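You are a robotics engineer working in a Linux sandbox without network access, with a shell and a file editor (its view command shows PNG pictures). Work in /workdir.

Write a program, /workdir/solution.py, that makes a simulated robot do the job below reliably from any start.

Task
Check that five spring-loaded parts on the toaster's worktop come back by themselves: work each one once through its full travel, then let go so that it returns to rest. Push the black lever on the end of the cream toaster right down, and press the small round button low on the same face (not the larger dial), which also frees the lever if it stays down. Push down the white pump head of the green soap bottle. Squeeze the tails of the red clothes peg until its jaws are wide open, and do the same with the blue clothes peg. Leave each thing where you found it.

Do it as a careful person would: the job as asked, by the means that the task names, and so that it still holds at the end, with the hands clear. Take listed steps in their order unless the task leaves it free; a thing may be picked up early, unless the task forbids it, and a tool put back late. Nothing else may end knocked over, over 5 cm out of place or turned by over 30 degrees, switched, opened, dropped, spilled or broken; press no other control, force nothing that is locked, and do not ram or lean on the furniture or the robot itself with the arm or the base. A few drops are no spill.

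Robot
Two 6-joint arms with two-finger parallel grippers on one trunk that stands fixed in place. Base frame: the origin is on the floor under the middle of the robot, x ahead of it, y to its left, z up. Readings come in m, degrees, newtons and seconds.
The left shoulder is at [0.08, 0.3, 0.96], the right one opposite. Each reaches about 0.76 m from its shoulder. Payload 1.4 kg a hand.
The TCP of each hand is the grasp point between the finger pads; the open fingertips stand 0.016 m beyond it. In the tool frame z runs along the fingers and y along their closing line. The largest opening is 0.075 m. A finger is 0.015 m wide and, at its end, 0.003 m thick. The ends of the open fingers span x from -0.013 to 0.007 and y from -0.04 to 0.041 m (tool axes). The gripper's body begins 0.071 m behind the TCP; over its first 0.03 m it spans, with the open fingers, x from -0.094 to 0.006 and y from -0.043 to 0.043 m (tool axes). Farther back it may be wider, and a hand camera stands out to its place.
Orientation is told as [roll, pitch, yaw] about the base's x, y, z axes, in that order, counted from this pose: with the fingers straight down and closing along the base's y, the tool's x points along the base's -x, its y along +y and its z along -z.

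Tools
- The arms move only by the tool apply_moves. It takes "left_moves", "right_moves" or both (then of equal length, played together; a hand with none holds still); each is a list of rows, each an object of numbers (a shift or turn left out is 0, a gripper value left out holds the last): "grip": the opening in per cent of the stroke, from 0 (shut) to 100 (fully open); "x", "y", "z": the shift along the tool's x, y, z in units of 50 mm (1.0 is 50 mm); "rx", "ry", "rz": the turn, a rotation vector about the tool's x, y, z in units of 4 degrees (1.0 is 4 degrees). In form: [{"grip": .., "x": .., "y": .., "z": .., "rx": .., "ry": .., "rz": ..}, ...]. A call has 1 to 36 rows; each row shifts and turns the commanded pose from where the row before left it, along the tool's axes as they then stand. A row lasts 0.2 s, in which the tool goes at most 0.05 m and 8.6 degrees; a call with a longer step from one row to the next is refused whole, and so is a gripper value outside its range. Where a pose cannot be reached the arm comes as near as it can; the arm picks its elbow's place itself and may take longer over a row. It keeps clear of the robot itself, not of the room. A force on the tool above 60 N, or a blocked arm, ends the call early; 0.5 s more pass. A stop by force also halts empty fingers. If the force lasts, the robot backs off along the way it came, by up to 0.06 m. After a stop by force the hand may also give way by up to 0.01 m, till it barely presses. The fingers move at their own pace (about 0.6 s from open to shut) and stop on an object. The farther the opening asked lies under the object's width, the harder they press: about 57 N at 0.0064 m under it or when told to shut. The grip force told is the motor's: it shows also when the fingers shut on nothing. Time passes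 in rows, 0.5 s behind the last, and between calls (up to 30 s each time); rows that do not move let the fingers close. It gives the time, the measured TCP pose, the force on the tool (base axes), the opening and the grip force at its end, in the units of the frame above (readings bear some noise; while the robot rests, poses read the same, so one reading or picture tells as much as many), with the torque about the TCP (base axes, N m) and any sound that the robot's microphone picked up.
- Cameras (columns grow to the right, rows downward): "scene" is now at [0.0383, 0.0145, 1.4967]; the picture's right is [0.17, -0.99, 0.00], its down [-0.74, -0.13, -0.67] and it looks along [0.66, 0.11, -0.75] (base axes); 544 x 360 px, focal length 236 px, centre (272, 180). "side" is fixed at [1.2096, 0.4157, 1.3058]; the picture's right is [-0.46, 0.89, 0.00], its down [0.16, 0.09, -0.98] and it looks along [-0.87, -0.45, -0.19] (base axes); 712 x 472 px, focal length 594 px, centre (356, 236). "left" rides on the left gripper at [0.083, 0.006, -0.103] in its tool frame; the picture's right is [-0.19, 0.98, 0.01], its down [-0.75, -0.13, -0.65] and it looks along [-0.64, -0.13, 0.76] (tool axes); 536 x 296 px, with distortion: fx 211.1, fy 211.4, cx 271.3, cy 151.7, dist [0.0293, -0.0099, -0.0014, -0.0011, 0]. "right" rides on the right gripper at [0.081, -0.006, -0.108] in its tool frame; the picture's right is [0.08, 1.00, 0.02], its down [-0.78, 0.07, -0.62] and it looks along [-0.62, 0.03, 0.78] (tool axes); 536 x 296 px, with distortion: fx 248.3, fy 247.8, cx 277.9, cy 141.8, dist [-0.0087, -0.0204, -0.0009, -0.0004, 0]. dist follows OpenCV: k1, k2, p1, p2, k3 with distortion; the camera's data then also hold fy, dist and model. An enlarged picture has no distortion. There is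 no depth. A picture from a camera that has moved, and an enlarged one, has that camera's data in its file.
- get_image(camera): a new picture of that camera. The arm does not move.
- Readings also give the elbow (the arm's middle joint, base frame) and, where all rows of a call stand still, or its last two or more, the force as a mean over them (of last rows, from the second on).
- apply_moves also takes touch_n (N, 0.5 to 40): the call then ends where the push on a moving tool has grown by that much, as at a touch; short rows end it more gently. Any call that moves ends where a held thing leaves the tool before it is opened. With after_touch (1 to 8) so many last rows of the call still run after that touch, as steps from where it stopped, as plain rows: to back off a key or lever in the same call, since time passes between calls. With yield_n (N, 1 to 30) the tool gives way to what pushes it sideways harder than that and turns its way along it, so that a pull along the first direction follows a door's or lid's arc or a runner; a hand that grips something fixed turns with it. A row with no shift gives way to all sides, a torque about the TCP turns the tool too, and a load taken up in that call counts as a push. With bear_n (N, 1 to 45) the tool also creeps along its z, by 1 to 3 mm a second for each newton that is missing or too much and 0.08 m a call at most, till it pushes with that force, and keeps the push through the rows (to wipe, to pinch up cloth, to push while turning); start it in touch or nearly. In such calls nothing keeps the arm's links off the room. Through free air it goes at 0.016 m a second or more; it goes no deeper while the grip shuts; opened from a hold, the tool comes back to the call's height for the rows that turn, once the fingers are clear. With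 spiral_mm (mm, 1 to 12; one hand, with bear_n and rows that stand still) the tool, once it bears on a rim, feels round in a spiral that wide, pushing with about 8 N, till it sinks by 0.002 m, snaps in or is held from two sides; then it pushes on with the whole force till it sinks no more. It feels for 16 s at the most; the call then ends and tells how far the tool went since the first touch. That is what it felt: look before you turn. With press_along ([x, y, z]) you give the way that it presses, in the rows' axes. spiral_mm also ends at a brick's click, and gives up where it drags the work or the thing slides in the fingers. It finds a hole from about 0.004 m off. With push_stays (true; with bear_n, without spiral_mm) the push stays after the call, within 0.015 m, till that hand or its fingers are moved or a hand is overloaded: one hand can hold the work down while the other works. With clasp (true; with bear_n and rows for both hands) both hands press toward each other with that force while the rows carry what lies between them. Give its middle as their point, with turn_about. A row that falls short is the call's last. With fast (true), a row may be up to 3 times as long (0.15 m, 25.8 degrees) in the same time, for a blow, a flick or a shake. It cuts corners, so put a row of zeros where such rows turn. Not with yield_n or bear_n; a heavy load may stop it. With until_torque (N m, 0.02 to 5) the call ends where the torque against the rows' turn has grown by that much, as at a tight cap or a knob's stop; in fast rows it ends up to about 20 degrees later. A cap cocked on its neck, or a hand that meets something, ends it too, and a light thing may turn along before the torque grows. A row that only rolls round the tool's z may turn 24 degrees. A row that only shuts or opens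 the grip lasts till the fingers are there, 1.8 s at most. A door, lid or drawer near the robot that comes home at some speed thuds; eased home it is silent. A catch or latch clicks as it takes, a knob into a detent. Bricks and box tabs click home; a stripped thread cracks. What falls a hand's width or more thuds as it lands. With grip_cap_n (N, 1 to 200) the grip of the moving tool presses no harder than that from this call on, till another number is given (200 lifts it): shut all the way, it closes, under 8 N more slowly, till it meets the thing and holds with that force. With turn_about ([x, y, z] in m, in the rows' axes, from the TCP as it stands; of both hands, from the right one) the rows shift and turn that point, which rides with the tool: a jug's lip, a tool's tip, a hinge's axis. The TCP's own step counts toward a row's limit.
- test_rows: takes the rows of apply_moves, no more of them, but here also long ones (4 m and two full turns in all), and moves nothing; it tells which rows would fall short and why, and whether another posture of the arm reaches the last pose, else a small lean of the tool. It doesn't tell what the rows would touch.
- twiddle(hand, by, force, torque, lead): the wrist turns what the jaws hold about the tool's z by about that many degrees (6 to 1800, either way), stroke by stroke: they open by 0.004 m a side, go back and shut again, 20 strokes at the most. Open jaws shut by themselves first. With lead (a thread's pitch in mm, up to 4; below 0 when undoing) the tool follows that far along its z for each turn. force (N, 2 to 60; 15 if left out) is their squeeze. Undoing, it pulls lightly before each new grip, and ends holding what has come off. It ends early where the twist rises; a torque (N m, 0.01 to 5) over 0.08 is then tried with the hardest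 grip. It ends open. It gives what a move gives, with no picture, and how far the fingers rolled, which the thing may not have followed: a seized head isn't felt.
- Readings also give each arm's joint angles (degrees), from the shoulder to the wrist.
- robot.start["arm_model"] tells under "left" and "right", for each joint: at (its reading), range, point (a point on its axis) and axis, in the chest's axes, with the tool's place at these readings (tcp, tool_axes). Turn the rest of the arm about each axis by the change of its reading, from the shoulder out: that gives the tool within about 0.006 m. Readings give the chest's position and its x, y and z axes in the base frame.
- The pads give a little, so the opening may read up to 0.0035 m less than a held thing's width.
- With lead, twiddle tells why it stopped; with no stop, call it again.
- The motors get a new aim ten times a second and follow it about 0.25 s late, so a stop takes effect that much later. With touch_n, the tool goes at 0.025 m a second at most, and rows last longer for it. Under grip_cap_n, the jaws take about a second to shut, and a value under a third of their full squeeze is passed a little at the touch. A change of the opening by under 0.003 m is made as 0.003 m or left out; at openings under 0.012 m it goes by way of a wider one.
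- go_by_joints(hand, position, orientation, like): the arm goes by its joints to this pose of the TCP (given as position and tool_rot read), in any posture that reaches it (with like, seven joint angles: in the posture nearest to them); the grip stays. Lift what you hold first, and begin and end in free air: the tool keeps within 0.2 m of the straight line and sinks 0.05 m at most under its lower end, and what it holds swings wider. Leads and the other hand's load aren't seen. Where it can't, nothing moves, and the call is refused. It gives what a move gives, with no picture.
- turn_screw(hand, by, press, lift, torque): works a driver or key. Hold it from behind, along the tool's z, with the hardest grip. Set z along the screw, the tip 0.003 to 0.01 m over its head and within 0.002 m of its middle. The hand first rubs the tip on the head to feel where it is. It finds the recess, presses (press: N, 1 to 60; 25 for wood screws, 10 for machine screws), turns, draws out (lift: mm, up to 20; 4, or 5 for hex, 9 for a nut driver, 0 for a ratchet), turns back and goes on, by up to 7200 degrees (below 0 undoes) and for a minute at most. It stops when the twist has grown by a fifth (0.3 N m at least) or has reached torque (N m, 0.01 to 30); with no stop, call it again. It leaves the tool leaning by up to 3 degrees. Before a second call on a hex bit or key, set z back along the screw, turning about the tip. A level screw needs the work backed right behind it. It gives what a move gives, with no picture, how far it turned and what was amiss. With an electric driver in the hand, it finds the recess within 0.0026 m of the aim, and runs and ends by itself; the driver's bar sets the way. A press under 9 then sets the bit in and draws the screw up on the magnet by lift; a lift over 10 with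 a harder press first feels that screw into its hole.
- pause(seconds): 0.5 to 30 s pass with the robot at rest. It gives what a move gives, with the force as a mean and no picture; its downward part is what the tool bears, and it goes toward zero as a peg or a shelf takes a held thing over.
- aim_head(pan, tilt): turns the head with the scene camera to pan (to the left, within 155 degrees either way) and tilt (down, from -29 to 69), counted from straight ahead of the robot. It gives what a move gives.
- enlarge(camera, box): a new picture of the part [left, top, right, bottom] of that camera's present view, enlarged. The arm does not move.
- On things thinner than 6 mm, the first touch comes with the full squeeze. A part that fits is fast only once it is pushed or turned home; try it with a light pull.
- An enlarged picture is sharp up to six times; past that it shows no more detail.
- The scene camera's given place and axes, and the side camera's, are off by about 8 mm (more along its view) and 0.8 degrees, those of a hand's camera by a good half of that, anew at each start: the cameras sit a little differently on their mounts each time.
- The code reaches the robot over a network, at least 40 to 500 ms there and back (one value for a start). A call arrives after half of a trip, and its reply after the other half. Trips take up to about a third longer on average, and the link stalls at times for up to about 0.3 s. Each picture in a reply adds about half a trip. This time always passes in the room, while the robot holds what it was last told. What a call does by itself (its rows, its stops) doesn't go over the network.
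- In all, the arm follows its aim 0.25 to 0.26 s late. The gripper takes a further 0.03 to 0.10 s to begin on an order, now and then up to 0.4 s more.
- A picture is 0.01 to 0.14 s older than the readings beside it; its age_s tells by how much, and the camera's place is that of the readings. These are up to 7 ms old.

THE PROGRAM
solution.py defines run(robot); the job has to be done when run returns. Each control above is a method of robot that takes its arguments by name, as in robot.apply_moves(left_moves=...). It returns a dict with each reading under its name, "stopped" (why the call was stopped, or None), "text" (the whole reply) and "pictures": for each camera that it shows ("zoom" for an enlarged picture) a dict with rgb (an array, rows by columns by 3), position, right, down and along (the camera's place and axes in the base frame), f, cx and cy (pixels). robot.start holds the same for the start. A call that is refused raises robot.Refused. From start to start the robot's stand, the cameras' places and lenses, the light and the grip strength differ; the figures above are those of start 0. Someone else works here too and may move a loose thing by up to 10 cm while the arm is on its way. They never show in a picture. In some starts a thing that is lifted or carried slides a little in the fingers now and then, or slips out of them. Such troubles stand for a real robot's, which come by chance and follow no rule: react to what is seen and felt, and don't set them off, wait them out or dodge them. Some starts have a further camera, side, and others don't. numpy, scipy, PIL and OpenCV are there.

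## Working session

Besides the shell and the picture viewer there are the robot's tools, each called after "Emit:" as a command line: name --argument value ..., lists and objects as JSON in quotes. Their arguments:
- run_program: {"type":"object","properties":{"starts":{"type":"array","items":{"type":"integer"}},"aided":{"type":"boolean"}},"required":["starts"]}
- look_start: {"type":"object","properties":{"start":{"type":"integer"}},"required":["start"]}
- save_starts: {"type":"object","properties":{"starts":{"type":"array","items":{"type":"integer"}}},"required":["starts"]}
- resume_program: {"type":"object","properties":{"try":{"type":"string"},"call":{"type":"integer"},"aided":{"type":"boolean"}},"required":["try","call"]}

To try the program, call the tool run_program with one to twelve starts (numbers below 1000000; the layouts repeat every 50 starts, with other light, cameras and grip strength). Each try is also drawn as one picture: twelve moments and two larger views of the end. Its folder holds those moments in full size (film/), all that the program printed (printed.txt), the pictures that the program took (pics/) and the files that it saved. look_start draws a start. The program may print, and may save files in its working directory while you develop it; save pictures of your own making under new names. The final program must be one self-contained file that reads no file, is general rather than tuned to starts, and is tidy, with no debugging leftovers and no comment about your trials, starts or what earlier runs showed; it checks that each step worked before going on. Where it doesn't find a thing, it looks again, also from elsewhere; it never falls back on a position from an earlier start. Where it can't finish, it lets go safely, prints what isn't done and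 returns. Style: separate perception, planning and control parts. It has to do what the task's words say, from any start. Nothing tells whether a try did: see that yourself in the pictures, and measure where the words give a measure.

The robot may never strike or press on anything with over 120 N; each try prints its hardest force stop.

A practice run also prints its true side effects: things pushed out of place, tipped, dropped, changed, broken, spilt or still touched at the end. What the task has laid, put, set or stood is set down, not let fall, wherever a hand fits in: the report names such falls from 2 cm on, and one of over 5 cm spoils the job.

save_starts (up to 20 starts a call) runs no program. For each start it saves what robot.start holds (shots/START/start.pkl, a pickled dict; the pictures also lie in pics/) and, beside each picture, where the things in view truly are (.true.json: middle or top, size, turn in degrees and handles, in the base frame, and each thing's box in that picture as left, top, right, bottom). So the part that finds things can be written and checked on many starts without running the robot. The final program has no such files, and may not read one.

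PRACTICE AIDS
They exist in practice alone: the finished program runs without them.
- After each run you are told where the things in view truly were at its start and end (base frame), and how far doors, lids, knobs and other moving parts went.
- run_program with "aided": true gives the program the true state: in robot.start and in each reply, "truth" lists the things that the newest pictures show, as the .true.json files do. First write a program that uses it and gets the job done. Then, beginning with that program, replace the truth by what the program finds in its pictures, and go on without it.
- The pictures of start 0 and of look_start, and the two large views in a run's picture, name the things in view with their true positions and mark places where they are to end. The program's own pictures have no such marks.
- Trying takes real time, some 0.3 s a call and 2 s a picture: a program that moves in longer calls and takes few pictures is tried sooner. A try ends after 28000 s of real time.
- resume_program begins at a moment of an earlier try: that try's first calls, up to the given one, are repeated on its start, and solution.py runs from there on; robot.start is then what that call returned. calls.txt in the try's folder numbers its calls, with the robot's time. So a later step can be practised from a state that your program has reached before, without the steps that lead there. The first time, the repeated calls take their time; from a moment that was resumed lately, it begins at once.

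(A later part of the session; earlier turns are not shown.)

Emit:
run_program --starts '[4]' --aided true

```text
start 4: the program ran to its end; ended at 272 s after 253 calls; force stops 0; side effects: none; picture: runs/007_start4/film.png
truly, at the start (base frame, m): toaster lever middle [0.597, -0.205, 1.044], slid to -0.0 (shut 0.0, open 0.076); washing-up liquid pump head middle [0.587, 0.09, 1.082], slid to -0.0 (shut 0.0, open 0.016); seventh clothes peg jaw middle [0.435, 0.014, 0.923], turned to -0.0 degrees (shut 0.0, open 16.0); ninth clothes peg jaw middle [0.335, -0.107, 0.923], turned to -0.0 degrees (shut 0.0, open 16.0); clothes peg middle [0.341, -0.1, 0.923], turned 58.0 degrees; toaster browning dial middle [0.5, -0.147, 0.956], turned to 100.0 degrees (shut 0.0, open 250.0); washing-up liquid pump middle [0.585, 0.107, 0.985], turned 6.0 degrees; clothes peg middle [0.444, 0.017, 0.923], turned 26.0 degrees; toaster middle [0.619, -0.228, 1.013], turned -136.0 degrees; saucepan middle [0.721, 0.293, 0.967], turned -154.0 degrees; saucepan lid middle [0.797, 0.329, 1.033], turned -154.0 degrees; baking cupboard right door middle [0.372, 0.06, 0.517], turned to 0.0 degrees (shut 0.0, open 100.0)
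truly, at the end (base frame, m): toaster lever middle [0.605, -0.212, 1.044], slid to -0.0 (shut 0.0, open 0.076); toaster cancel button middle [0.556, -0.114, 0.956], slid to -0.0 (shut 0.0, open 0.002); washing-up liquid pump head middle [0.587, 0.089, 1.082], slid to -0.0 (shut 0.0, open 0.016); seventh clothes peg jaw middle [0.437, 0.013, 0.923], turned to -0.0 degrees (shut 0.0, open 16.0); ninth clothes peg jaw middle [0.332, -0.11, 0.923], turned to -0.0 degrees (shut 0.0, open 16.0); toaster browning dial middle [0.509, -0.151, 0.956], turned to 100.0 degrees (shut 0.0, open 250.0); clothes peg middle [0.339, -0.103, 0.923], turned 57.0 degrees; toaster middle [0.626, -0.235, 1.013], turned -138.0 degrees; washing-up liquid pump middle [0.585, 0.107, 0.985], turned 7.0 degrees; clothes peg middle [0.446, 0.017, 0.923], turned 26.0 degrees; saucepan middle [0.721, 0.293, 0.967], turned -154.0 degrees
truly, parts that move: toaster lever slides from 0 (shut) to 76 (open) mm: -0 at the start, -0 to 76 on the way, -0 at the end; washing-up liquid pump head slides from 0 (shut) to 16 (open) mm: -0 at the start, -0 to -0 on the way, -0 at the end; seventh clothes peg jaw turns from 0 (shut) to 16 (open) degrees: -0 at the start, -0 to 15.4 on the way, -0 at the end; ninth clothes peg jaw turns from 0 (shut) to 16 (open) degrees: -0 at the start, -0 to 14.9 on the way, -0 at the end; toaster browning dial turns from 0 (shut) to 250 (open) degrees: 100 at the start, 100 to 100 on the way, 100 at the end; baking cupboard right door turns from 0 (shut) to 100 (open) degrees: 0 at the start, 0 to 0 on the way, 0 at the end; toaster cancel button slides from 0 (shut) to 2 (open) mm: -0 at the start, -0 to -0 on the way, -0 at the end; hood isolator switch turns from 0 (shut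) to 50 (open) degrees: 0 at the start, 0 to 0 on the way, 0 at the end
```

```bash
cd /workdir; R=$(ls -d runs/* | tail -1); echo $R; sed -E 's/, / /g; s/-0\.0([] ])/0\1/g; s/F \[[^]]*\]//' $R/events.txt
```

```text
runs/007_start4
  1 mount left [0.98 0.99 0.99] [ 0.0827  0.0158 -0.1088]
  3 mount right [0.99 0.99 0.99] [ 0.0825 -0.0145 -0.104 ]
  8 head toaster [0.74] ('err' [12.1 -12.4 -10.9 -1.8 0 3.1])
  9 head soap bottle [0.4] None
 10 head red peg [0.99] ('err' [7.9 -9.7 -8.0 -0.2 -0.1 0.0])
 11 head blue peg [0.94] ('err' [8.3 -10.7 -8.0 -0.3 -5.4 0.0])
 15 head soap bottle [0.46] None
 19 head soap bottle [0.41] None
 19 plan toaster 1.2 [-50 55 75] tipover 52 askew 34
 19 plan toaster 1.5 [-20 55 -90] tipover -55 askew -30
 20 grip left 0.0 33.7 rel [-467.0 190.0 -12.7] [0 0 0 0 0]
 22 look toaster [0.71] ('err' [-5.1 -15.9 -9.2 -0.4 0 3.1]) off [-0.5 1.0 0.6 1.4 -1.2 -0.1] rel [-10.4 33.4 37.0] trav 0.0031
 23 go left miss [-0.4 -0.4 -4.5] rel [0.0 -0.6 17.5]
 24 look toaster [0.68] ('err' [-6.5 -17.0 -8.8 -0.1 0 3.1]) off [-0.5 1.1 0.6 1.2 -2.0 0.0] rel [1.0 -0.6 17.2] trav 0.0031
 25 go left miss [1.2 1.2 -4.9] rel [-0.1 1.7 10.1]
 26 bear 0.0 rel [-0.3 -0.2 4.8]  [0 0 0 0 0]
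 27 bear 0.0 rel [0.6 0.4 3.6]  [0 0 0 0 0]
 28 bear 0.0 rel [1.7 0.3 4.0]  [0 0 0 0 0]
 29 bear 0.0 rel [2.0 0.3 2.9]  [0 0 0 0 0]
 30 bear 0.0 rel [4.0 0.3 3.3]  [0 0 0 0 0]
 31 look toaster [0.75] ('err' [-7.8 -13.4 -8.6 -0.2 0 3.1]) off [-0.4 1.3 0.7 1.4 -2.0 -0.5] rel [7.8 -2.1 0.1] trav 0.0031
 32 bear 1.0 rel [7.0 -2.2 -0.3]  [0 0 0 0 0]
 33 bear 2.5 rel [7.4 -2.5 -0.9]  [0 0 0 0 0]
 34 bear 4.0 rel [7.0 -2.2 -2.0]  [0 0 0 0 0]
 35 bear 5.5 rel [7.2 -3.7 -6.6]  [0.0032 0 0 0 0]
 36 bear 7.0 rel [6.7 -2.8 -13.0]  [0.0096 0 0 0 0]
 37 bear 7.0 rel [6.6 -2.8 -17.3]  [0.0136 0 0 0 0]
 38 bear 8.5 rel [6.0 -3.1 -20.4]  [0.0164 0 0 0 0]
 39 bear 10.0 rel [5.1 -4.5 -31.0]  [0.024 0 0 0 0]
 40 bear 10.0 rel [4.8 -3.1 -36.9]  [0.0299 0 0 0 0]
 41 bear 11.5 rel [4.5 -3.1 -43.2]  [0.0356 0 0 0 0]
 42 bear 11.5 rel [4.5 -4.2 -50.5]  [0.0427 0 0 0 0]
 43 bear 11.5 rel [4.3 -2.7 -52.4]  [0.0443 0 0 0 0]
 44 bear 13.0 rel [4.0 -4.5 -60.7]  [0.0514 0 0 0 0]
 45 bear 13.0 rel [3.7 -3.6 -63.3]  [0.0542 0 0 0 0]
 46 bear 14.5 rel [0.8 -5.2 -84.4]  [0.0757 0 0 0 0]
 47 bear 14.5 rel [0.4 -4.5 -85.7]  [0.0758 0 0 0 0]
 48 bear 16.0 rel [0.5 -5.9 -87.4]  [0.076 0 0 0 0]
 49 bear 17.5 rel [-0.2 -5.6 -92.8]  [0.076 0 0 0 0]
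 50 bear 19.0 rel [-0.6 -7.0 -98.2]  [0.076 0 0 0 0]
 51 bear 18.2 rel [-0.6 -7.0 -98.4]  [0.076 0 0 0 0]
 52 bear 15.9 rel [2.2 -5.0 -91.9]  [0.076 0 0 0 0]
 53 bear 13.7 rel [4.0 -4.4 -86.8]  [0.0759 0 0 0 0]
 54 bear 11.4 rel [4.5 -3.3 -83.8]  [0.0757 0 0 0 0]
 55 bear 9.1 rel [5.8 -3.4 -80.8]  [0.0755 0 0 0 0]
 56 bear 6.8 rel [5.8 -2.3 -80.0]  [0.0751 0 0 0 0]
 57 bear 4.6 rel [5.8 -2.0 -78.0]  [0.075 0 0 0 0]
 58 bear 2.3 rel [6.4 -1.2 -76.3]  [0.0746 0 0 0 0]
 59 bear 0.0 rel [6.7 -2.0 -74.7]  [0.0746 0 0 0 0]
 59 PRINT toaster lever: (np.float64(0.09828954329947881) np.float64(0.07478596069498078))
 60 go left miss [0 -0.1 0] rel [0.0 -0.1 20.0]
 61 go left miss [0.2 -1.2 0.7] rel [-20.1 18.2 55.7]
 66 head toaster [0.74] ('err' [9.2 -11.5 -7.8 -1.7 0.0 3.4])
 67 head soap bottle [0.39] None
 68 head red peg [0.99] ('err' [8.4 -9.7 -8.6 -0.1 0.5 0.0])
 69 head blue peg [0.95] ('err' [8.7 -10.8 -8.6 -0.3 -5.3 0.0])
 73 head soap bottle [0.39] None
 76 plan toaster 0.4 [-60 65 90] tipover 65 askew 24
 76 plan toaster 0.7 [-40 70 -60] tipover -54 askew -21
 77 grip left 0.0 33.5 rel [-474.2 162.7 119.2] [0.0754 0 0 0 0]
 79 look toaster [0.74] ('err' [-1.8 -7.2 -6.8 -2.0 0.0 3.4]) off [-0.8 1.5 0.4 0.7 0.8 0.0] rel [-40.8 38.9 24.1] trav 0.0788
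 80 go left miss [-2.5 1.7 -4.5] rel [-24.9 -0.7 -4.5]
 81 look toaster [0.59] ('err' [-3.0 -4.0 -7.9 -2.2 0.0 3.4]) off [-0.7 1.6 0.4 1.4 1.3 0.1] rel [-23.1 -1.0 -6.2] trav 0.0788
 82 go left miss [-0.8 0.4 -1.7] rel [-15.8 -0.3 -1.7]
 83 bear 0.0 rel [-13.1 0.1 -2.4]  [0.0754 0 0 0 0]
 84 bear 0.0 rel [-9.4 -0.1 -1.7]  [0.0754 0 0 0 0]
 85 bear 0.0 rel [-6.4 -0.4 -4.3]  [0.0754 0 0 0 0]
 86 HEARD/STOP pop click None
 86 bear 0.0 rel [-2.7 0.3 -7.1]  [0 0.0 0 0 0]
 87 bear 0.0 rel [-1.8 0.4 -10.5]  [0 0 0 0 0]
 88 look toaster [0.67 0.42] ('err' [-4.3 -0.6 -8.1 -2.1 0.0 4.1]) off [-0.6 1.6 0.3 1.7 1.1 -0.2] rel [1.5 -2.9 -11.7] trav 0.0041
 89 bear 1.0 rel [1.3 -3.9 -11.4]  [0 0 0 0 0]
 90 bear 2.5 rel [1.4 -3.7 -11.1]  [0 0 0 0 0]
 91 bear 4.0 rel [1.6 -3.4 -10.6]  [0 0 0 0 0]
 92 bear 5.5 rel [2.0 -4.0 -9.7]  [0 0 0 0 0]
 93 bear 7.0 rel [3.2 -3.8 -8.3]  [0 0 0 0 0]
 94 bear 8.5 rel [6.6 -5.4 -3.5]  [0 0 0 0 0]
 95 bear 8.0 rel [10.2 -5.7 -2.8]  [0 0 0 0 0]
 96 bear 6.0 rel [12.7 -4.2 -4.8]  [0 0 0 0 0]
 97 bear 4.0 rel [12.9 -2.9 -8.1]  [0 0 0 0 0]
 98 bear 2.0 rel [12.3 -2.2 -11.1]  [0 0 0 0 0]
 99 bear 0.0 rel [11.9 -2.6 -12.0]  [0 0 0 0 0]
 99 PRINT toaster button: (np.float64(0.005149467137491794) np.float64(0.010437154179606497))
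100 go left miss [0 -0.1 -2.0] rel [-20.0 0 -2.0]
101 go left miss [0.7 -0.9 0.7] rel [-51.5 22.1 20.7]
106 head toaster [0.73] ('err' [11.1 -13.6 -10.2 -1.3 0 3.4])
107 head soap bottle [0.42] None
108 head red peg [0.99] ('err' [8.0 -9.8 -8.1 -0.1 0 0.0])
109 head blue peg [0.97] ('err' [8.3 -10.7 -8.1 -0.3 -5.3 0.0])
113 head soap bottle [0.45] None
117 head soap bottle [0.39] None
117 PRINT soap pump: the soap bottle was not found
121 head toaster [0.74] ('err' [12.4 -14.0 -11.5 -1.3 0 3.1])
122 head soap bottle [0.41] None
123 head red peg [0.99] ('err' [8.0 -9.7 -8.1 -0.1 0 0.0])
124 head blue peg [0.95] ('err' [8.6 -10.9 -8.1 -0.3 -5.7 0.0])
128 head soap bottle [0.44] None
132 head soap bottle [0.41] None
132 PRINT soap pump: the soap bottle was not found
136 head toaster [0.73] ('err' [12.2 -13.9 -11.3 -1.2 0 3.0])
137 head soap bottle [0.42] None
138 head red peg [0.98] ('err' [8.1 -9.7 -8.1 -0.2 -0.1 0.0])
139 head blue peg [0.95] ('err' [8.8 -11.0 -8.1 -0.3 -6.0 0.0])
143 head soap bottle [0.42] None
147 head soap bottle [0.41] None
147 PRINT soap pump: the soap bottle was not found
151 head toaster [0.73] ('err' [12.0 -13.9 -11.1 -1.1 0 2.9])
152 head soap bottle [0.41] None
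153 head red peg [0.98] ('err' [8.0 -9.7 -8.1 -0.2 0.0 0.0])
154 head blue peg [0.94] ('err' [8.7 -11.0 -8.1 -0.3 -5.8 0.0])
158 head soap bottle [0.43] None
162 head soap bottle [0.41] None
162 plan red peg 1.0 [-64 20 0] tipover 0 askew 0
162 plan red peg 1.3 [66 6 135] tipover 4 askew 5
163 grip left 0.034 0.0 rel [-373.8 58.0 155.0] [0 0 0 0 0]
165 look red peg [0.97] ('err' [-1.5 -17.1 -11.4 0.2 0.0 0.0]) off [-1.0 1.3 0.1 1.6 -2.1 -0.1] rel [-23.2 5.2 63.3] trav 0.0
166 go left miss [0.8 -1.2 1.0] rel [1.4 0.2 23.0]
167 look red peg [0.92] ('err' [-3.6 -16.0 -10.5 0.3 0.0 0.0]) off [-1.0 1.5 0.2 1.3 -3.1 0.1] rel [5.4 -1.1 20.3] trav 0.0
168 go left miss [0.0 0.1 -3.4] rel [-0.1 0.1 11.6]
169 bear 0.0 rel [1.0 0.2 5.1]  [0 0 0 0 0]
170 bear 0.0 rel [0.9 0.2 5.2]  [0 0 0 0 0]
171 bear 0.0 rel [1.0 0.3 4.9]  [0 0 0 0 0]
172 bear 0.0 rel [0.6 0.0 4.0]  [0 0 0 0 0]
173 look red peg [0.94] ('err' [-4.1 -14.4 -11.1 0.2 0.0 0.0]) off [-1.0 1.4 0.1 1.5 -2.3 -0.1] rel [1.0 1.8 4.9] trav 0.0
174 HEARD/STOP thud None
174 grip left 0.0074 17.0 rel [1.5 2.9 4.8] [0 0 0 15.4 0]
175 look red peg [0.66 0.68] ('err' [-6.4 -12.0 -10.7 8.2 0.0 -14.3]) off [-1.0 1.6 0.2 1.4 -3.2 0.3] rel [5.7 1.0 2.9] trav 0.2545
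176 grip left 0.0337 0.0 rel [6.2 4.6 3.1] [0 0 0 0 0]
176 PRINT red peg: (np.float64(14.58266905364021) 0.0074)
177 go left miss [2.1 -0.1 -2.2] rel [1.1 1.9 17.8]
178 go left miss [-0.9 1.1 -2.3] rel [-26.5 -0.2 52.7]
183 head toaster [0.75] ('err' [12.8 -14.0 -12.1 -1.1 0 2.9])
184 head soap bottle [0.41] None
185 head red peg [0.99] ('err' [9.6 -9.1 -10.7 -0.1 0.5 0.0])
186 head blue peg [0.95] ('err' [9.8 -11.2 -10.7 -0.3 -4.9 0.0])
190 head soap bottle [0.44] None
194 head soap bottle [0.4] None
194 plan blue peg 1.0 [-32 24 0] tipover 0 askew 0
194 plan blue peg 0.1 [-32 16 0] tipover 0 askew 0
195 grip right 0.034 0.1 rel [97.7 -189.9 160.4] [0 0 0 0 0]
197 look blue peg [0.36] ('err' [9.8 -11.2 -10.7 -0.3 -4.9 0.0]) off [0.0 0.0 0.0 0.0 0.0 0.0] rel [-24.8 -0.1 52.5] trav 0.0
197 PRINT blue peg: the blue peg is not where it was seen
198 go right miss [-0.8 0.3 -2.1] rel [-24.8 -0.2 52.9]
203 head toaster [0.74] ('err' [12.5 -14.0 -11.6 -1.3 0 3.3])
204 head soap bottle [0.43] None
205 head red peg [0.99] ('err' [9.6 -9.0 -10.7 -0.1 0.4 0.0])
206 head blue peg [0.95] ('err' [9.9 -11.3 -10.7 -0.3 -5.1 0.0])
210 head soap bottle [0.44] None
214 head soap bottle [0.42] None
214 plan blue peg 1.0 [-32 24 0] tipover 0 askew 0
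214 plan blue peg 0.0 [-32 16 0] tipover 0 askew 0
215 grip right 0.034 0.0 rel [95.2 -188.9 153.9] [0 0 0 0 0]
217 look blue peg [0.36] ('err' [9.9 -11.3 -10.7 -0.3 -5.1 0.0]) off [0.0 0.0 0.0 0.0 0.0 0.0] rel [-24.3 -0.2 53.6] trav 0.0
217 PRINT blue peg: the blue peg is not where it was seen
218 go right miss [-1.6 -1.3 -1.0] rel [-24.6 -1.9 54.0]
223 head toaster [0.74] ('err' [11.6 -13.7 -10.6 -1.2 0.0 3.2])
224 head soap bottle [0.43] None
225 head red peg [0.99] ('err' [9.6 -9.1 -10.7 -0.1 0.5 0.0])
226 head blue peg [0.94] ('err' [9.9 -11.4 -10.7 -0.3 -4.9 0.0])
230 head soap bottle [0.42] None
234 head soap bottle [0.41] None
234 plan blue peg 1.0 [-32 24 0] tipover 0 askew 0
234 plan blue peg 0.1 [-32 16 0] tipover 0 askew 0
235 grip right 0.034 0.1 rel [95.3 -188.7 154.5] [0 0 0 0 0]
237 look blue peg [0.93] ('err' [-11.6 -2.8 -8.7 0.1 -4.9 0.0]) off [-0.6 1.3 0.6 2.8 -1.2 0.3] rel [-8.2 -9.3 41.9] trav 0.0
238 go right miss [0.2 -0.4 -1.5] rel [0.4 -0.2 20.5]
239 look blue peg [0.94] ('err' [-13.3 -1.7 -8.6 0.0 -4.9 0.0]) off [-0.7 1.4 0.7 3.1 -1.9 0.1] rel [0.0 -0.6 19.7] trav 0.0
240 go right miss [0.4 -0.2 -2.2] rel [0.5 0.0 12.8]
241 bear 0.0 rel [-0.4 -0.3 7.6]  [0 0 0 0 0]
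242 bear 0.0 rel [-1.1 -0.3 2.4]  [0 0 0 0 0]
243 bear 0.0 rel [0.4 1.4 1.6]  [0 0 0 0 0]
244 bear 0.0 rel [0.5 1.5 -0.2]  [0 0 0 0 0]
245 bear 0.0 rel [0.8 0.8 -0.7]  [0 0 0 0 0]
246 bear 0.0 rel [0.5 1.4 -0.6]  [0 0 0 0 0]
247 look blue peg [0.93] ('err' [-13.2 -2.0 -10.4 0 -4.9 0.0]) off [-0.7 1.3 0.6 3.6 -2.4 0] rel [-2.1 0.7 2.1] trav 0.0
248 HEARD/STOP thud None
248 grip right 0.0085 27.5 rel [-2.7 -11.5 1.4] [0 0 0 0 14.9]
249 look blue peg [0.67 0.75] ('err' [-10.3 0.0 -8.9 9.3 -4.9 1.4]) off [-0.5 1.4 0.5 2.3 -2.2 -1.3] rel [1.2 -1.3 -0.4] trav 0.2615
250 grip right 0.034 0.6 rel [1.8 10.1 0.6] [0 0 0 0 0]
250 PRINT blue peg: (np.float64(14.981642157706892) 0.0085)
251 go right miss [-1.0 0.2 -0.4] rel [-1.0 -0.4 19.6]
252 go right miss [-1.0 -0.3 -0.3] rel [-24.6 -0.9 54.7]
253 PRINT Not done: soap pump
253 END t 271.8 cpu 24
```

```bash
cd /workdir && wc -l src/*.py dev/*.py && cat src/a_shapes.py src/b_percept.py
```

```text
  201 src/a_shapes.py
  209 src/b_percept.py
  222 src/c_plan.py
  228 src/d_control.py
  112 src/e_job.py
   58 dev/common.py
   35 dev/e1.py
   43 dev/e2.py
   26 dev/e3.py
   48 dev/explib.py
   20 dev/fingers.py
   13 dev/fingers2.py
   91 dev/harness.py
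   63 dev/kin.py
   11 dev/ov.py
   23 dev/plantest.py
 1403 total
"""Works the toaster lever, its button, the soap pump and two clothes pegs once each.

The head camera finds each thing. The hand camera then fits the thing's shape, which also
tells how far the arm truly lies from its readings. The joints are soft, so a part is pressed
by aiming the joints past their place by just the angles that give the wanted force.

Parts: geometry, shapes, perception, planning, control, the job. Units: m, rad, N.
"""
import itertools
from dataclasses import dataclass

import cv2
import numpy as np
from scipy.spatial.transform import Rotation

# ------------------------------------------------------------------------------ geometry

DEG = np.pi / 180
X_AXIS, Y_AXIS, UP = np.eye(3)
FINGERS_DOWN = np.diag([-1.0, 1.0, -1.0])


class Setback(Exception):
    """A step did not work out; it may be tried again after a new look."""


def unit(vectors):
    return vectors / np.linalg.norm(vectors, axis=-1, keepdims=True)


def rotation(axis, angles):
    """Rotation matrices about one axis, for one angle or an array of them."""
    cross = np.cross(np.eye(3), axis)
    angles = np.asarray(angles, float)[..., None, None]
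    return np.eye(3) + np.sin(angles) * cross + (1 - np.cos(angles)) * (cross @ cross)


def rotation_vector(matrices):
    vectors = Rotation.from_matrix(matrices.reshape(-1, 3, 3)).as_rotvec()
    return vectors.reshape(matrices.shape[:-1])


def turned(matrices, vectors):
    return np.einsum("...ij,...j->...i", matrices, vectors)


def hand_axes(heading, lean, roll=0.0, tip_over=0.0):
    """Tool axes: fingers leaning from straight down toward a heading, tipped sideways, rolled."""
    return (rotation(UP, heading) @ rotation(X_AXIS, tip_over) @ rotation(-Y_AXIS, lean)
            @ FINGERS_DOWN @ rotation(UP, roll))


def grid(*values):
    """All combinations of the values, one in a row; for three pairs, the corners of a box."""
    return np.array(list(itertools.product(*values)), float)


def rounded_box(xs, ys, zs, radius):
    corners = grid(*[(low + radius, high - radius) for low, high in (xs, ys, zs)])
    ball = np.array([unit(d) for d in grid(*[(-1, 0, 1)] * 3) if d.any()])
    return (corners[:, None] + radius * ball).reshape(-1, 3)


def lathed(profile):
    """Points of a round solid about z, from (radius, height) pairs."""
    angles = np.arange(0, 360, 12) * DEG
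    return np.array([(r * np.cos(a), r * np.sin(a), z) for r, z in profile for a in angles])


def box_distance(points, corners):
    outside = np.maximum(corners.min(0) - points, points - corners.max(0))
    return np.linalg.norm(np.maximum(outside, 0), axis=-1) + np.minimum(outside.max(-1), 0)


# -------------------------------------------------------------------------------- shapes

PLACE, HEIGHT, YAW, SCALE, TRAVEL = slice(0, 3), 2, 3, 4, 5


class Thing:
    """A thing on the worktop. Its state is x, y, z, yaw, scale and its sprung part's travel."""

    RESTS = (0.0,)

    def __init__(self, name, colour):
        self.name, self.colour = name, colour
        self.state = None

    def to_base(self, points, state=None):
        state = self.state if state is None else state
        return state[PLACE] + state[SCALE] * np.asarray(points) @ rotation(UP, state[YAW]).T

    def to_local(self, points):
        return (points - self.state[PLACE]) @ rotation(UP, self.state[YAW]) / self.state[SCALE]

    def forward(self):
        return rotation(UP, self.state[YAW])[:, 0]

    def solids(self, state=None):
        """The convex pieces that show the thing's colour, as points in the base frame."""
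        state = self.state if state is None else state
        return [self.to_base(piece, state) for piece in self.pieces(state[TRAVEL])]

    def distance(self, points):
        local = self.to_local(points)
        return np.min([box_distance(local, block) for block in self.blocks()], axis=0)

    def blocks(self):
        return self.pieces(self.state[TRAVEL])

    def pieces(self, travel):
        raise NotImplementedError


class Toaster(Thing):
    """Origin on the worktop under the middle of the end face; x points into the toaster."""

    STROKE = 0.076
    RESTS = (0.0, STROKE)
    BODY = grid((0, 0.27), (-0.085, 0.085), (0, 0.19))
    SLOT = grid((-0.001, 0), (-0.004, 0.004), (0.072, 0.165))
    LEVER = rounded_box((-0.025, -0.002), (-0.018, 0.018), (0.1565, 0.1695), 0.004)
    BUTTON = lathed([(0.0065, -0.005), (0.0065, 0)])[:, ::-1] + (0, 0.03, 0.038)
    DIAL = lathed([(0.0115, -0.012), (0.012, 0)])[:, ::-1] + (0, -0.03, 0.038)
    LEVER_TOP = np.array([-0.014, 0, 0.1695])
    BUTTON_FACE = np.array([-0.005, 0.03, 0.038])
    BLOB_MIDDLES = (BUTTON.mean(0), DIAL.mean(0))
    BLOB_AREA = (0.5e-4, 10e-4)
    YAWS = np.arange(-100, 61, 8) * DEG

    def pieces(self, travel):
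        return [self.SLOT, self.LEVER - travel * UP, self.BUTTON, self.DIAL]

    def blocks(self):
        return super().blocks() + [self.BODY]


class Bottle(Thing):
    """Origin under the middle of the bottle; x points along the spout."""

    STROKE = 0.016
    RADIUS, TOP = 0.032, 0.135
    BODY = lathed([(0.029, 0), (RADIUS, 0.004), (RADIUS, 0.102), (0.029, 0.109), (0.013, 0.123)])
    COLLAR = lathed([(0.013, 0.12), (0.013, TOP)])
    HEAD = rounded_box((-0.013, 0.049), (-0.011, 0.011), (0.158, 0.17), 0.004)
    HEAD_TOP = np.array([0, 0, 0.17])
    BLOB_MIDDLES = (np.array([0, 0, 0.07]),)
    BLOB_AREA = (15e-4, 120e-4)
    YAWS = (0.0,)

    def pieces(self, travel):
        return [self.BODY, self.COLLAR]

    def distance(self, points):
        local = self.to_local(points)
        section = np.stack([np.hypot(local[..., 0], local[..., 1]), local[..., 2]], axis=-1)
        body = box_distance(section, grid((-self.RADIUS, self.RADIUS), (0, self.TOP)))
        return np.minimum(body, box_distance(local, self.HEAD))


class Peg(Thing):
    """Origin under the pivot; x points to the tails."""

    STROKE = 16 * DEG
    TAIL, TAIL_WIDTH, THICKNESS = 0.038, 0.018, 0.01
    HALF = np.array([(x, y, z) for z in (0, 0.01) for x, y in [
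        (-0.034, 0), (-0.034, 0.0041), (0.038, 0.009), (0.038, 0.0068), (0, 0.0013)]])
    BLOB_MIDDLES = (np.array([0.003, 0, 0.005]),)
    BLOB_AREA = (2e-4, 20e-4)
    YAWS = np.arange(0, 360, 10) * DEG

    def pieces(self, travel):
        half = self.HALF @ rotation(UP, travel / 2)
        return [half, half * (1, -1, 1)]


# The gripper in its tool frame; y of a finger counts from its pad.
FINGER_END = np.vstack([grid((-0.006, 0.0055), (0.0002, 0.0028), [0.0148]),
                        grid((-0.028, 0.0058), (0.0004, 0.0072), [-0.0112])])
FINGER_ROOT = np.vstack([FINGER_END[4:], grid((-0.094, 0.006), (0, 0.028), [-0.058, -0.07])])
GRIPPER_BODY = grid((-0.094, 0.006), (-0.045, 0.045), (-0.087, -0.066))
PAD_EDGE = np.vstack([np.linspace(a, b, 20) for a, b in itertools.pairwise(
    [(0.007, 0, -0.01), (0.007, 0, 0.016), (-0.006, 0, 0.016), (-0.022, 0, -0.003)])])
FULL_GAP = 0.075

# Balls (x, y, z, radius) that cover a finger, its end first, and the rest of the gripper.
FINGER_BALLS = np.array([(0.003, 0.001, 0.012, 0.004), (-0.006, 0.001, 0.011, 0.004),
                         (0, 0.004, -0.02, 0.007), (-0.025, 0.004, -0.017, 0.006),
                         (-0.003, 0.011, -0.042, 0.01), (-0.045, 0.008, -0.038, 0.009),
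                         (-0.002, 0.02, -0.063, 0.009), (-0.045, 0.02, -0.06, 0.009),
                         (-0.07, 0.015, -0.055, 0.009), (-0.087, 0.018, -0.063, 0.009)])
BODY_BALLS = np.vstack([grid((-0.004, -0.044, -0.084), (-0.033, 0, 0.033), [-0.077], [0.012]),
                        grid([-0.044], [0], (-0.11, -0.14, -0.175), [0.034]),
                        [(-0.08, 0, -0.1, 0.02)]])


def both_fingers(points, gap):
    outer = points + (0, gap / 2, 0)
    return [outer, outer * (1, -1, 1)]


# ---------------------------------------------------------------------------- perception

class View:
    """A picture with its pinhole camera."""

    def __init__(self, picture):
        self.rgb = np.asarray(picture["rgb"], np.float32)
        self.size = np.array(self.rgb.shape[1::-1])
        self.origin = np.array(picture["position"], float)
        self.axes = np.column_stack([picture[key] for key in ("right", "down", "along")])
        self.focal = picture["f"]
        self.centre = np.array([picture["cx"], picture["cy"]]) - 0.5

    def project(self, points, camera=None):
        """Pixels of points; camera is (origin, axes) where it differs from the picture's data."""
        origin, axes = camera or (self.origin, self.axes)
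        seen = (points - origin) @ axes
        return self.centre + self.focal * seen[..., :2] / np.maximum(seen[..., 2:], 0.01)

    def on_level(self, pixel, height):
        ray = self.axes @ np.append((pixel - self.centre) / self.focal, 1)
        return self.origin + ray * (height - self.origin[2]) / min(ray[2], -1e-3)

    def box_round(self, pixels, margin):
        """A box in the picture's own proportions that holds the pixels, for an enlargement."""
        low = np.clip(pixels.min(0) - margin, 0, self.size)
        high = np.clip(pixels.max(0) + margin, 0, self.size)
        half = self.size / 2 * np.clip(((high - low) / self.size).max(), 1 / 6, 1)
        middle = np.clip((low + high) / 2, half, self.size - half)
        return [int(round(v)) for v in np.concatenate([middle - half, middle + half])]

    def tone(self, colour):
        """How much each pixel is of that colour, from 0 to about 1, whatever the light."""
        rgb = cv2.GaussianBlur(self.rgb, (0, 0), 0.7)
        red, green, blue = np.moveaxis(rgb, -1, 0)
        bright = rgb.max(-1)
        if colour == "black":
            around = cv2.morphologyEx(bright, cv2.MORPH_CLOSE, np.ones((121, 121), np.uint8))
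            around = np.maximum(around, 0.7 * np.percentile(bright, 80))
            return np.clip(1.3 - 1.6 * bright / (around + 1), 0, 1)
        if colour == "white":
            return rgb.min(-1) / (np.percentile(bright, 90) + 1)
        excess = {"red": 2.5 * (red - 1.4 * np.maximum(green, blue)),
                  "green": 3.5 * (green - 1.08 * np.maximum(red, blue)),
                  "blue": 2.0 * (blue - np.maximum(red, 0.8 * green))}[colour]
        return np.clip(excess / (bright + 10), 0, 1)


def paint(size, shapes):
    """A mask of the convex hulls of sets of pixels."""
    mask = np.zeros(tuple(size[::-1]), np.uint8)
    for pixels in shapes:
        hull = cv2.convexHull(np.round(pixels * 8).astype(np.int32))
        cv2.fillConvexPoly(mask, hull, 1, shift=3)
    return mask


def sample(image, pixels):
    pixels = np.asarray(pixels, np.float32)
    return cv2.remap(image, pixels[..., 0], pixels[..., 1], cv2.INTER_LINEAR,
                     borderMode=cv2.BORDER_REPLICATE)


def best_shift(tone, shapes, reach):
    """How well the shapes match the tone when shifted by up to reach pixels, and that shift."""
    pixels, size = np.vstack(shapes), np.array(tone.shape[::-1])
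    low = np.clip(pixels.min(0) - 6, 0, size).astype(int)
    high = np.clip(pixels.max(0) + 7, 0, size).astype(int)
    if (high - low).min() < 10:
        return 0.0, np.zeros(2)
    pattern = paint(high - low, [shape - low for shape in shapes]).astype(np.float32)
    pattern = cv2.GaussianBlur(pattern, (0, 0), 1 + reach / 40)
    window = cv2.getRectSubPix(tone, tuple(map(int, high - low + 2 * reach)),
                               tuple(map(float, (low + high - 1) / 2)))
    _, score, _, corner = cv2.minMaxLoc(cv2.matchTemplate(window, pattern, cv2.TM_CCOEFF_NORMED))
    return score, np.array(corner, float) - reach


def outline(shapes, hidden):
    """Points along the visible outline of overlapping convex shapes.

    Gives the matrix that makes these points from the shapes' stacked pixels, and their normals.
    """
    pixels, size = np.vstack(shapes), np.array(hidden.shape[::-1])
    firsts = np.cumsum([0] + [len(shape) for shape in shapes])
    blends, normals = [], []
    for first, shape in zip(firsts, shapes):
        corners = first + cv2.convexHull(shape.astype(np.float32), returnPoints=False).ravel()
        following = np.roll(corners, -1)
        sides = pixels[following] - pixels[corners]
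        ends = np.cumsum(np.append(0, np.linalg.norm(sides, axis=1)))
        along = np.arange(0.5, ends[-1], max(2.5, ends[-1] / 300))
        share, side = np.modf(np.interp(along, ends, np.arange(len(ends))))
        side, rows = side.astype(int), np.arange(len(along))
        blend = np.zeros((len(along), len(pixels)))
        blend[rows, corners[side]] = 1 - share
        blend[rows, following[side]] = share
        blends.append(blend)
        normals.append(unit(sides[side])[:, ::-1] * (1, -1))
    blend, normals = np.vstack(blends), np.vstack(normals)
    beside = np.round(blend @ pixels + 2.5 * normals).astype(int)
    keep = ((beside > 5) & (beside < size - 6)).all(1)
    covered = paint(size, shapes) | hidden
    keep[keep] = covered[beside[keep, 1], beside[keep, 0]] == 0
    return blend[keep], normals[keep]


def nearest_edges(tone, points, normals, reach):
    """How far along each normal the tone falls most steeply, and whether it clearly does."""
    steps = np.arange(-reach - 1.5, reach + 1.6, 0.5)
    profiles = sample(tone, points[:, None] + steps[:, None] * normals[:, None])
    falls, steps = profiles[:, :-4] - profiles[:, 4:], steps[2:-2]
    best = 1 + (falls * np.exp(-0.7 * (steps / reach) ** 2))[:, 1:-1].argmax(1)
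    before, peak, after = (falls[np.arange(len(best)), best + k] for k in (-1, 0, 1))
    fraction = np.clip((after - before) / np.maximum(4 * peak - 2 * (before + after), 1e-6), -1, 1)
    return steps[best] + 0.5 * fraction, peak > 0.1


def fit_outline(tone, draw, guess, spread, reach, slack, hidden=None):
    """Adjusts numbers till the shapes that draw(numbers) gives lie on the edges of the tone.

    spread tells how far each number may well be from the guess, reach by how many pixels the
    shapes may be off as a whole, and slack by how many more each edge may be off.
    Gives the numbers and the share of the outline that met an edge.
    """
    hidden = np.zeros(tone.shape, np.uint8) if hidden is None else hidden
    _, shift = best_shift(np.where(hidden, np.float32(0), tone), draw(guess), reach)
    free = np.diag(spread)[np.asarray(spread) > 0]
    change, met = np.zeros(len(free)), 0.0
    for search in np.geomspace(slack, 2.5, 8):
        numbers = guess + change @ free
        shapes = draw(numbers)
        blend, normals = outline([shape + shift for shape in shapes], hidden)
        if len(normals) < 25:
            return numbers, 0.0
        points = blend @ np.vstack(shapes)
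        misses, clear = nearest_edges(tone, points + shift, normals, search)
        met = np.mean(clear & (np.abs(misses) < 2))
        weights = clear / (1 + (3 * misses / search) ** 2) * min(1.0, 100 / len(misses))
        slopes = np.array([((blend @ np.vstack(draw(numbers + 0.01 * way)) - points) * normals)
                           .sum(1) / 0.01 for way in free])
        change += np.linalg.solve(slopes * weights @ slopes.T + np.eye(len(free)),
                                  slopes * weights @ (misses + normals @ shift) - change)
        shift = np.zeros(2)
    return guess + change @ free, met


def fit_in_view(view, thing, guess, spread, reach):
    def draw(state):
        return [view.project(solid) for solid in thing.solids(state)]
    return fit_outline(view.tone(thing.colour), draw, guess, spread, reach, 4 + reach / 8)


def likely_states(view, thing, worktop):
    """States that put the thing on blobs of its colour within the arms' reach, the best first."""
    tone = view.tone(thing.colour)
    _, _, stats, middles = cv2.connectedComponentsWithStats((tone > 0.4).astype(np.uint8))
    found = []
    for area, pixel in zip(stats[1:, cv2.CC_STAT_AREA], middles[1:]):
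        tried = []
        for middle in thing.BLOB_MIDDLES:
            spot = view.on_level(pixel, worktop + middle[2])
            pixel_size = (spot - view.origin) @ view.axes[:, 2] / view.focal
            if np.hypot(*spot[:2]) > 0.9 or not (
                    thing.BLOB_AREA[0] < area * pixel_size ** 2 < thing.BLOB_AREA[1]):
                continue
            for yaw, travel in itertools.product(thing.YAWS, thing.RESTS):
                state = np.append(spot - rotation(UP, yaw) @ middle, (yaw, 1, travel))
                shapes = [view.project(solid) for solid in thing.solids(state)]
                tried.append((best_shift(tone, shapes, 2 + int(area ** 0.5 / 5))[0], state))
        found += sorted(tried, key=lambda pair: -pair[0])[:2]
    return [state for score, state in sorted(found, key=lambda pair: -pair[0])[:6] if score > 0.3]


def spout_yaw(view, bottle):
    """The bottle's yaw, from the way that its white head points."""
    tone, nothing = view.tone("white"), np.zeros(tuple(view.size[::-1]), np.uint8)

    def contrast(yaw):
        pixels = view.project(bottle.state[PLACE] + bottle.HEAD @ rotation(UP, yaw).T)
        blend, normals = outline([pixels], nothing)
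        if not len(normals):
            return -1.0
        inside, outside = sample(tone, [blend @ pixels + step * normals for step in (-4, 4)])
        return np.clip(inside - outside, -0.2, 0.2).mean()
    return max(np.arange(0, 360, 6) * DEG, key=contrast)


def fit_mount(view, mount, gap):
    """The hand camera's true place on the tool, from the fingertips that it sees."""
    (origin, axes), tone = mount, view.tone("black")

    def draw(place, piece=None):
        fingers = both_fingers(FINGER_END if piece is None else piece, gap)
        return [view.project(finger, (place, axes)) for finger in fingers]
    _, shift = best_shift(tone, draw(origin) + draw(origin, FINGER_ROOT), 60)
    origin = origin - axes[:, :2] @ shift * (-origin @ axes[:, 2]) / view.focal
    for slack in (14, 6, 3):
        hidden = cv2.dilate(paint(view.size, draw(origin, FINGER_ROOT)), np.ones((11, 11)))
        origin, met = fit_outline(tone, draw, origin, [0.005] * 3, 0, slack, hidden)
    return (origin, axes), met


def gripper_mask(view, mount, gap):
    pieces = both_fingers(FINGER_END, gap) + both_fingers(FINGER_ROOT, gap) + [GRIPPER_BODY]
    mask = paint(view.size, [view.project(piece, mount) for piece in pieces])
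    return cv2.dilate(mask, np.ones((2 * int(view.focal / 100) + 3,) * 2, np.uint8))
```

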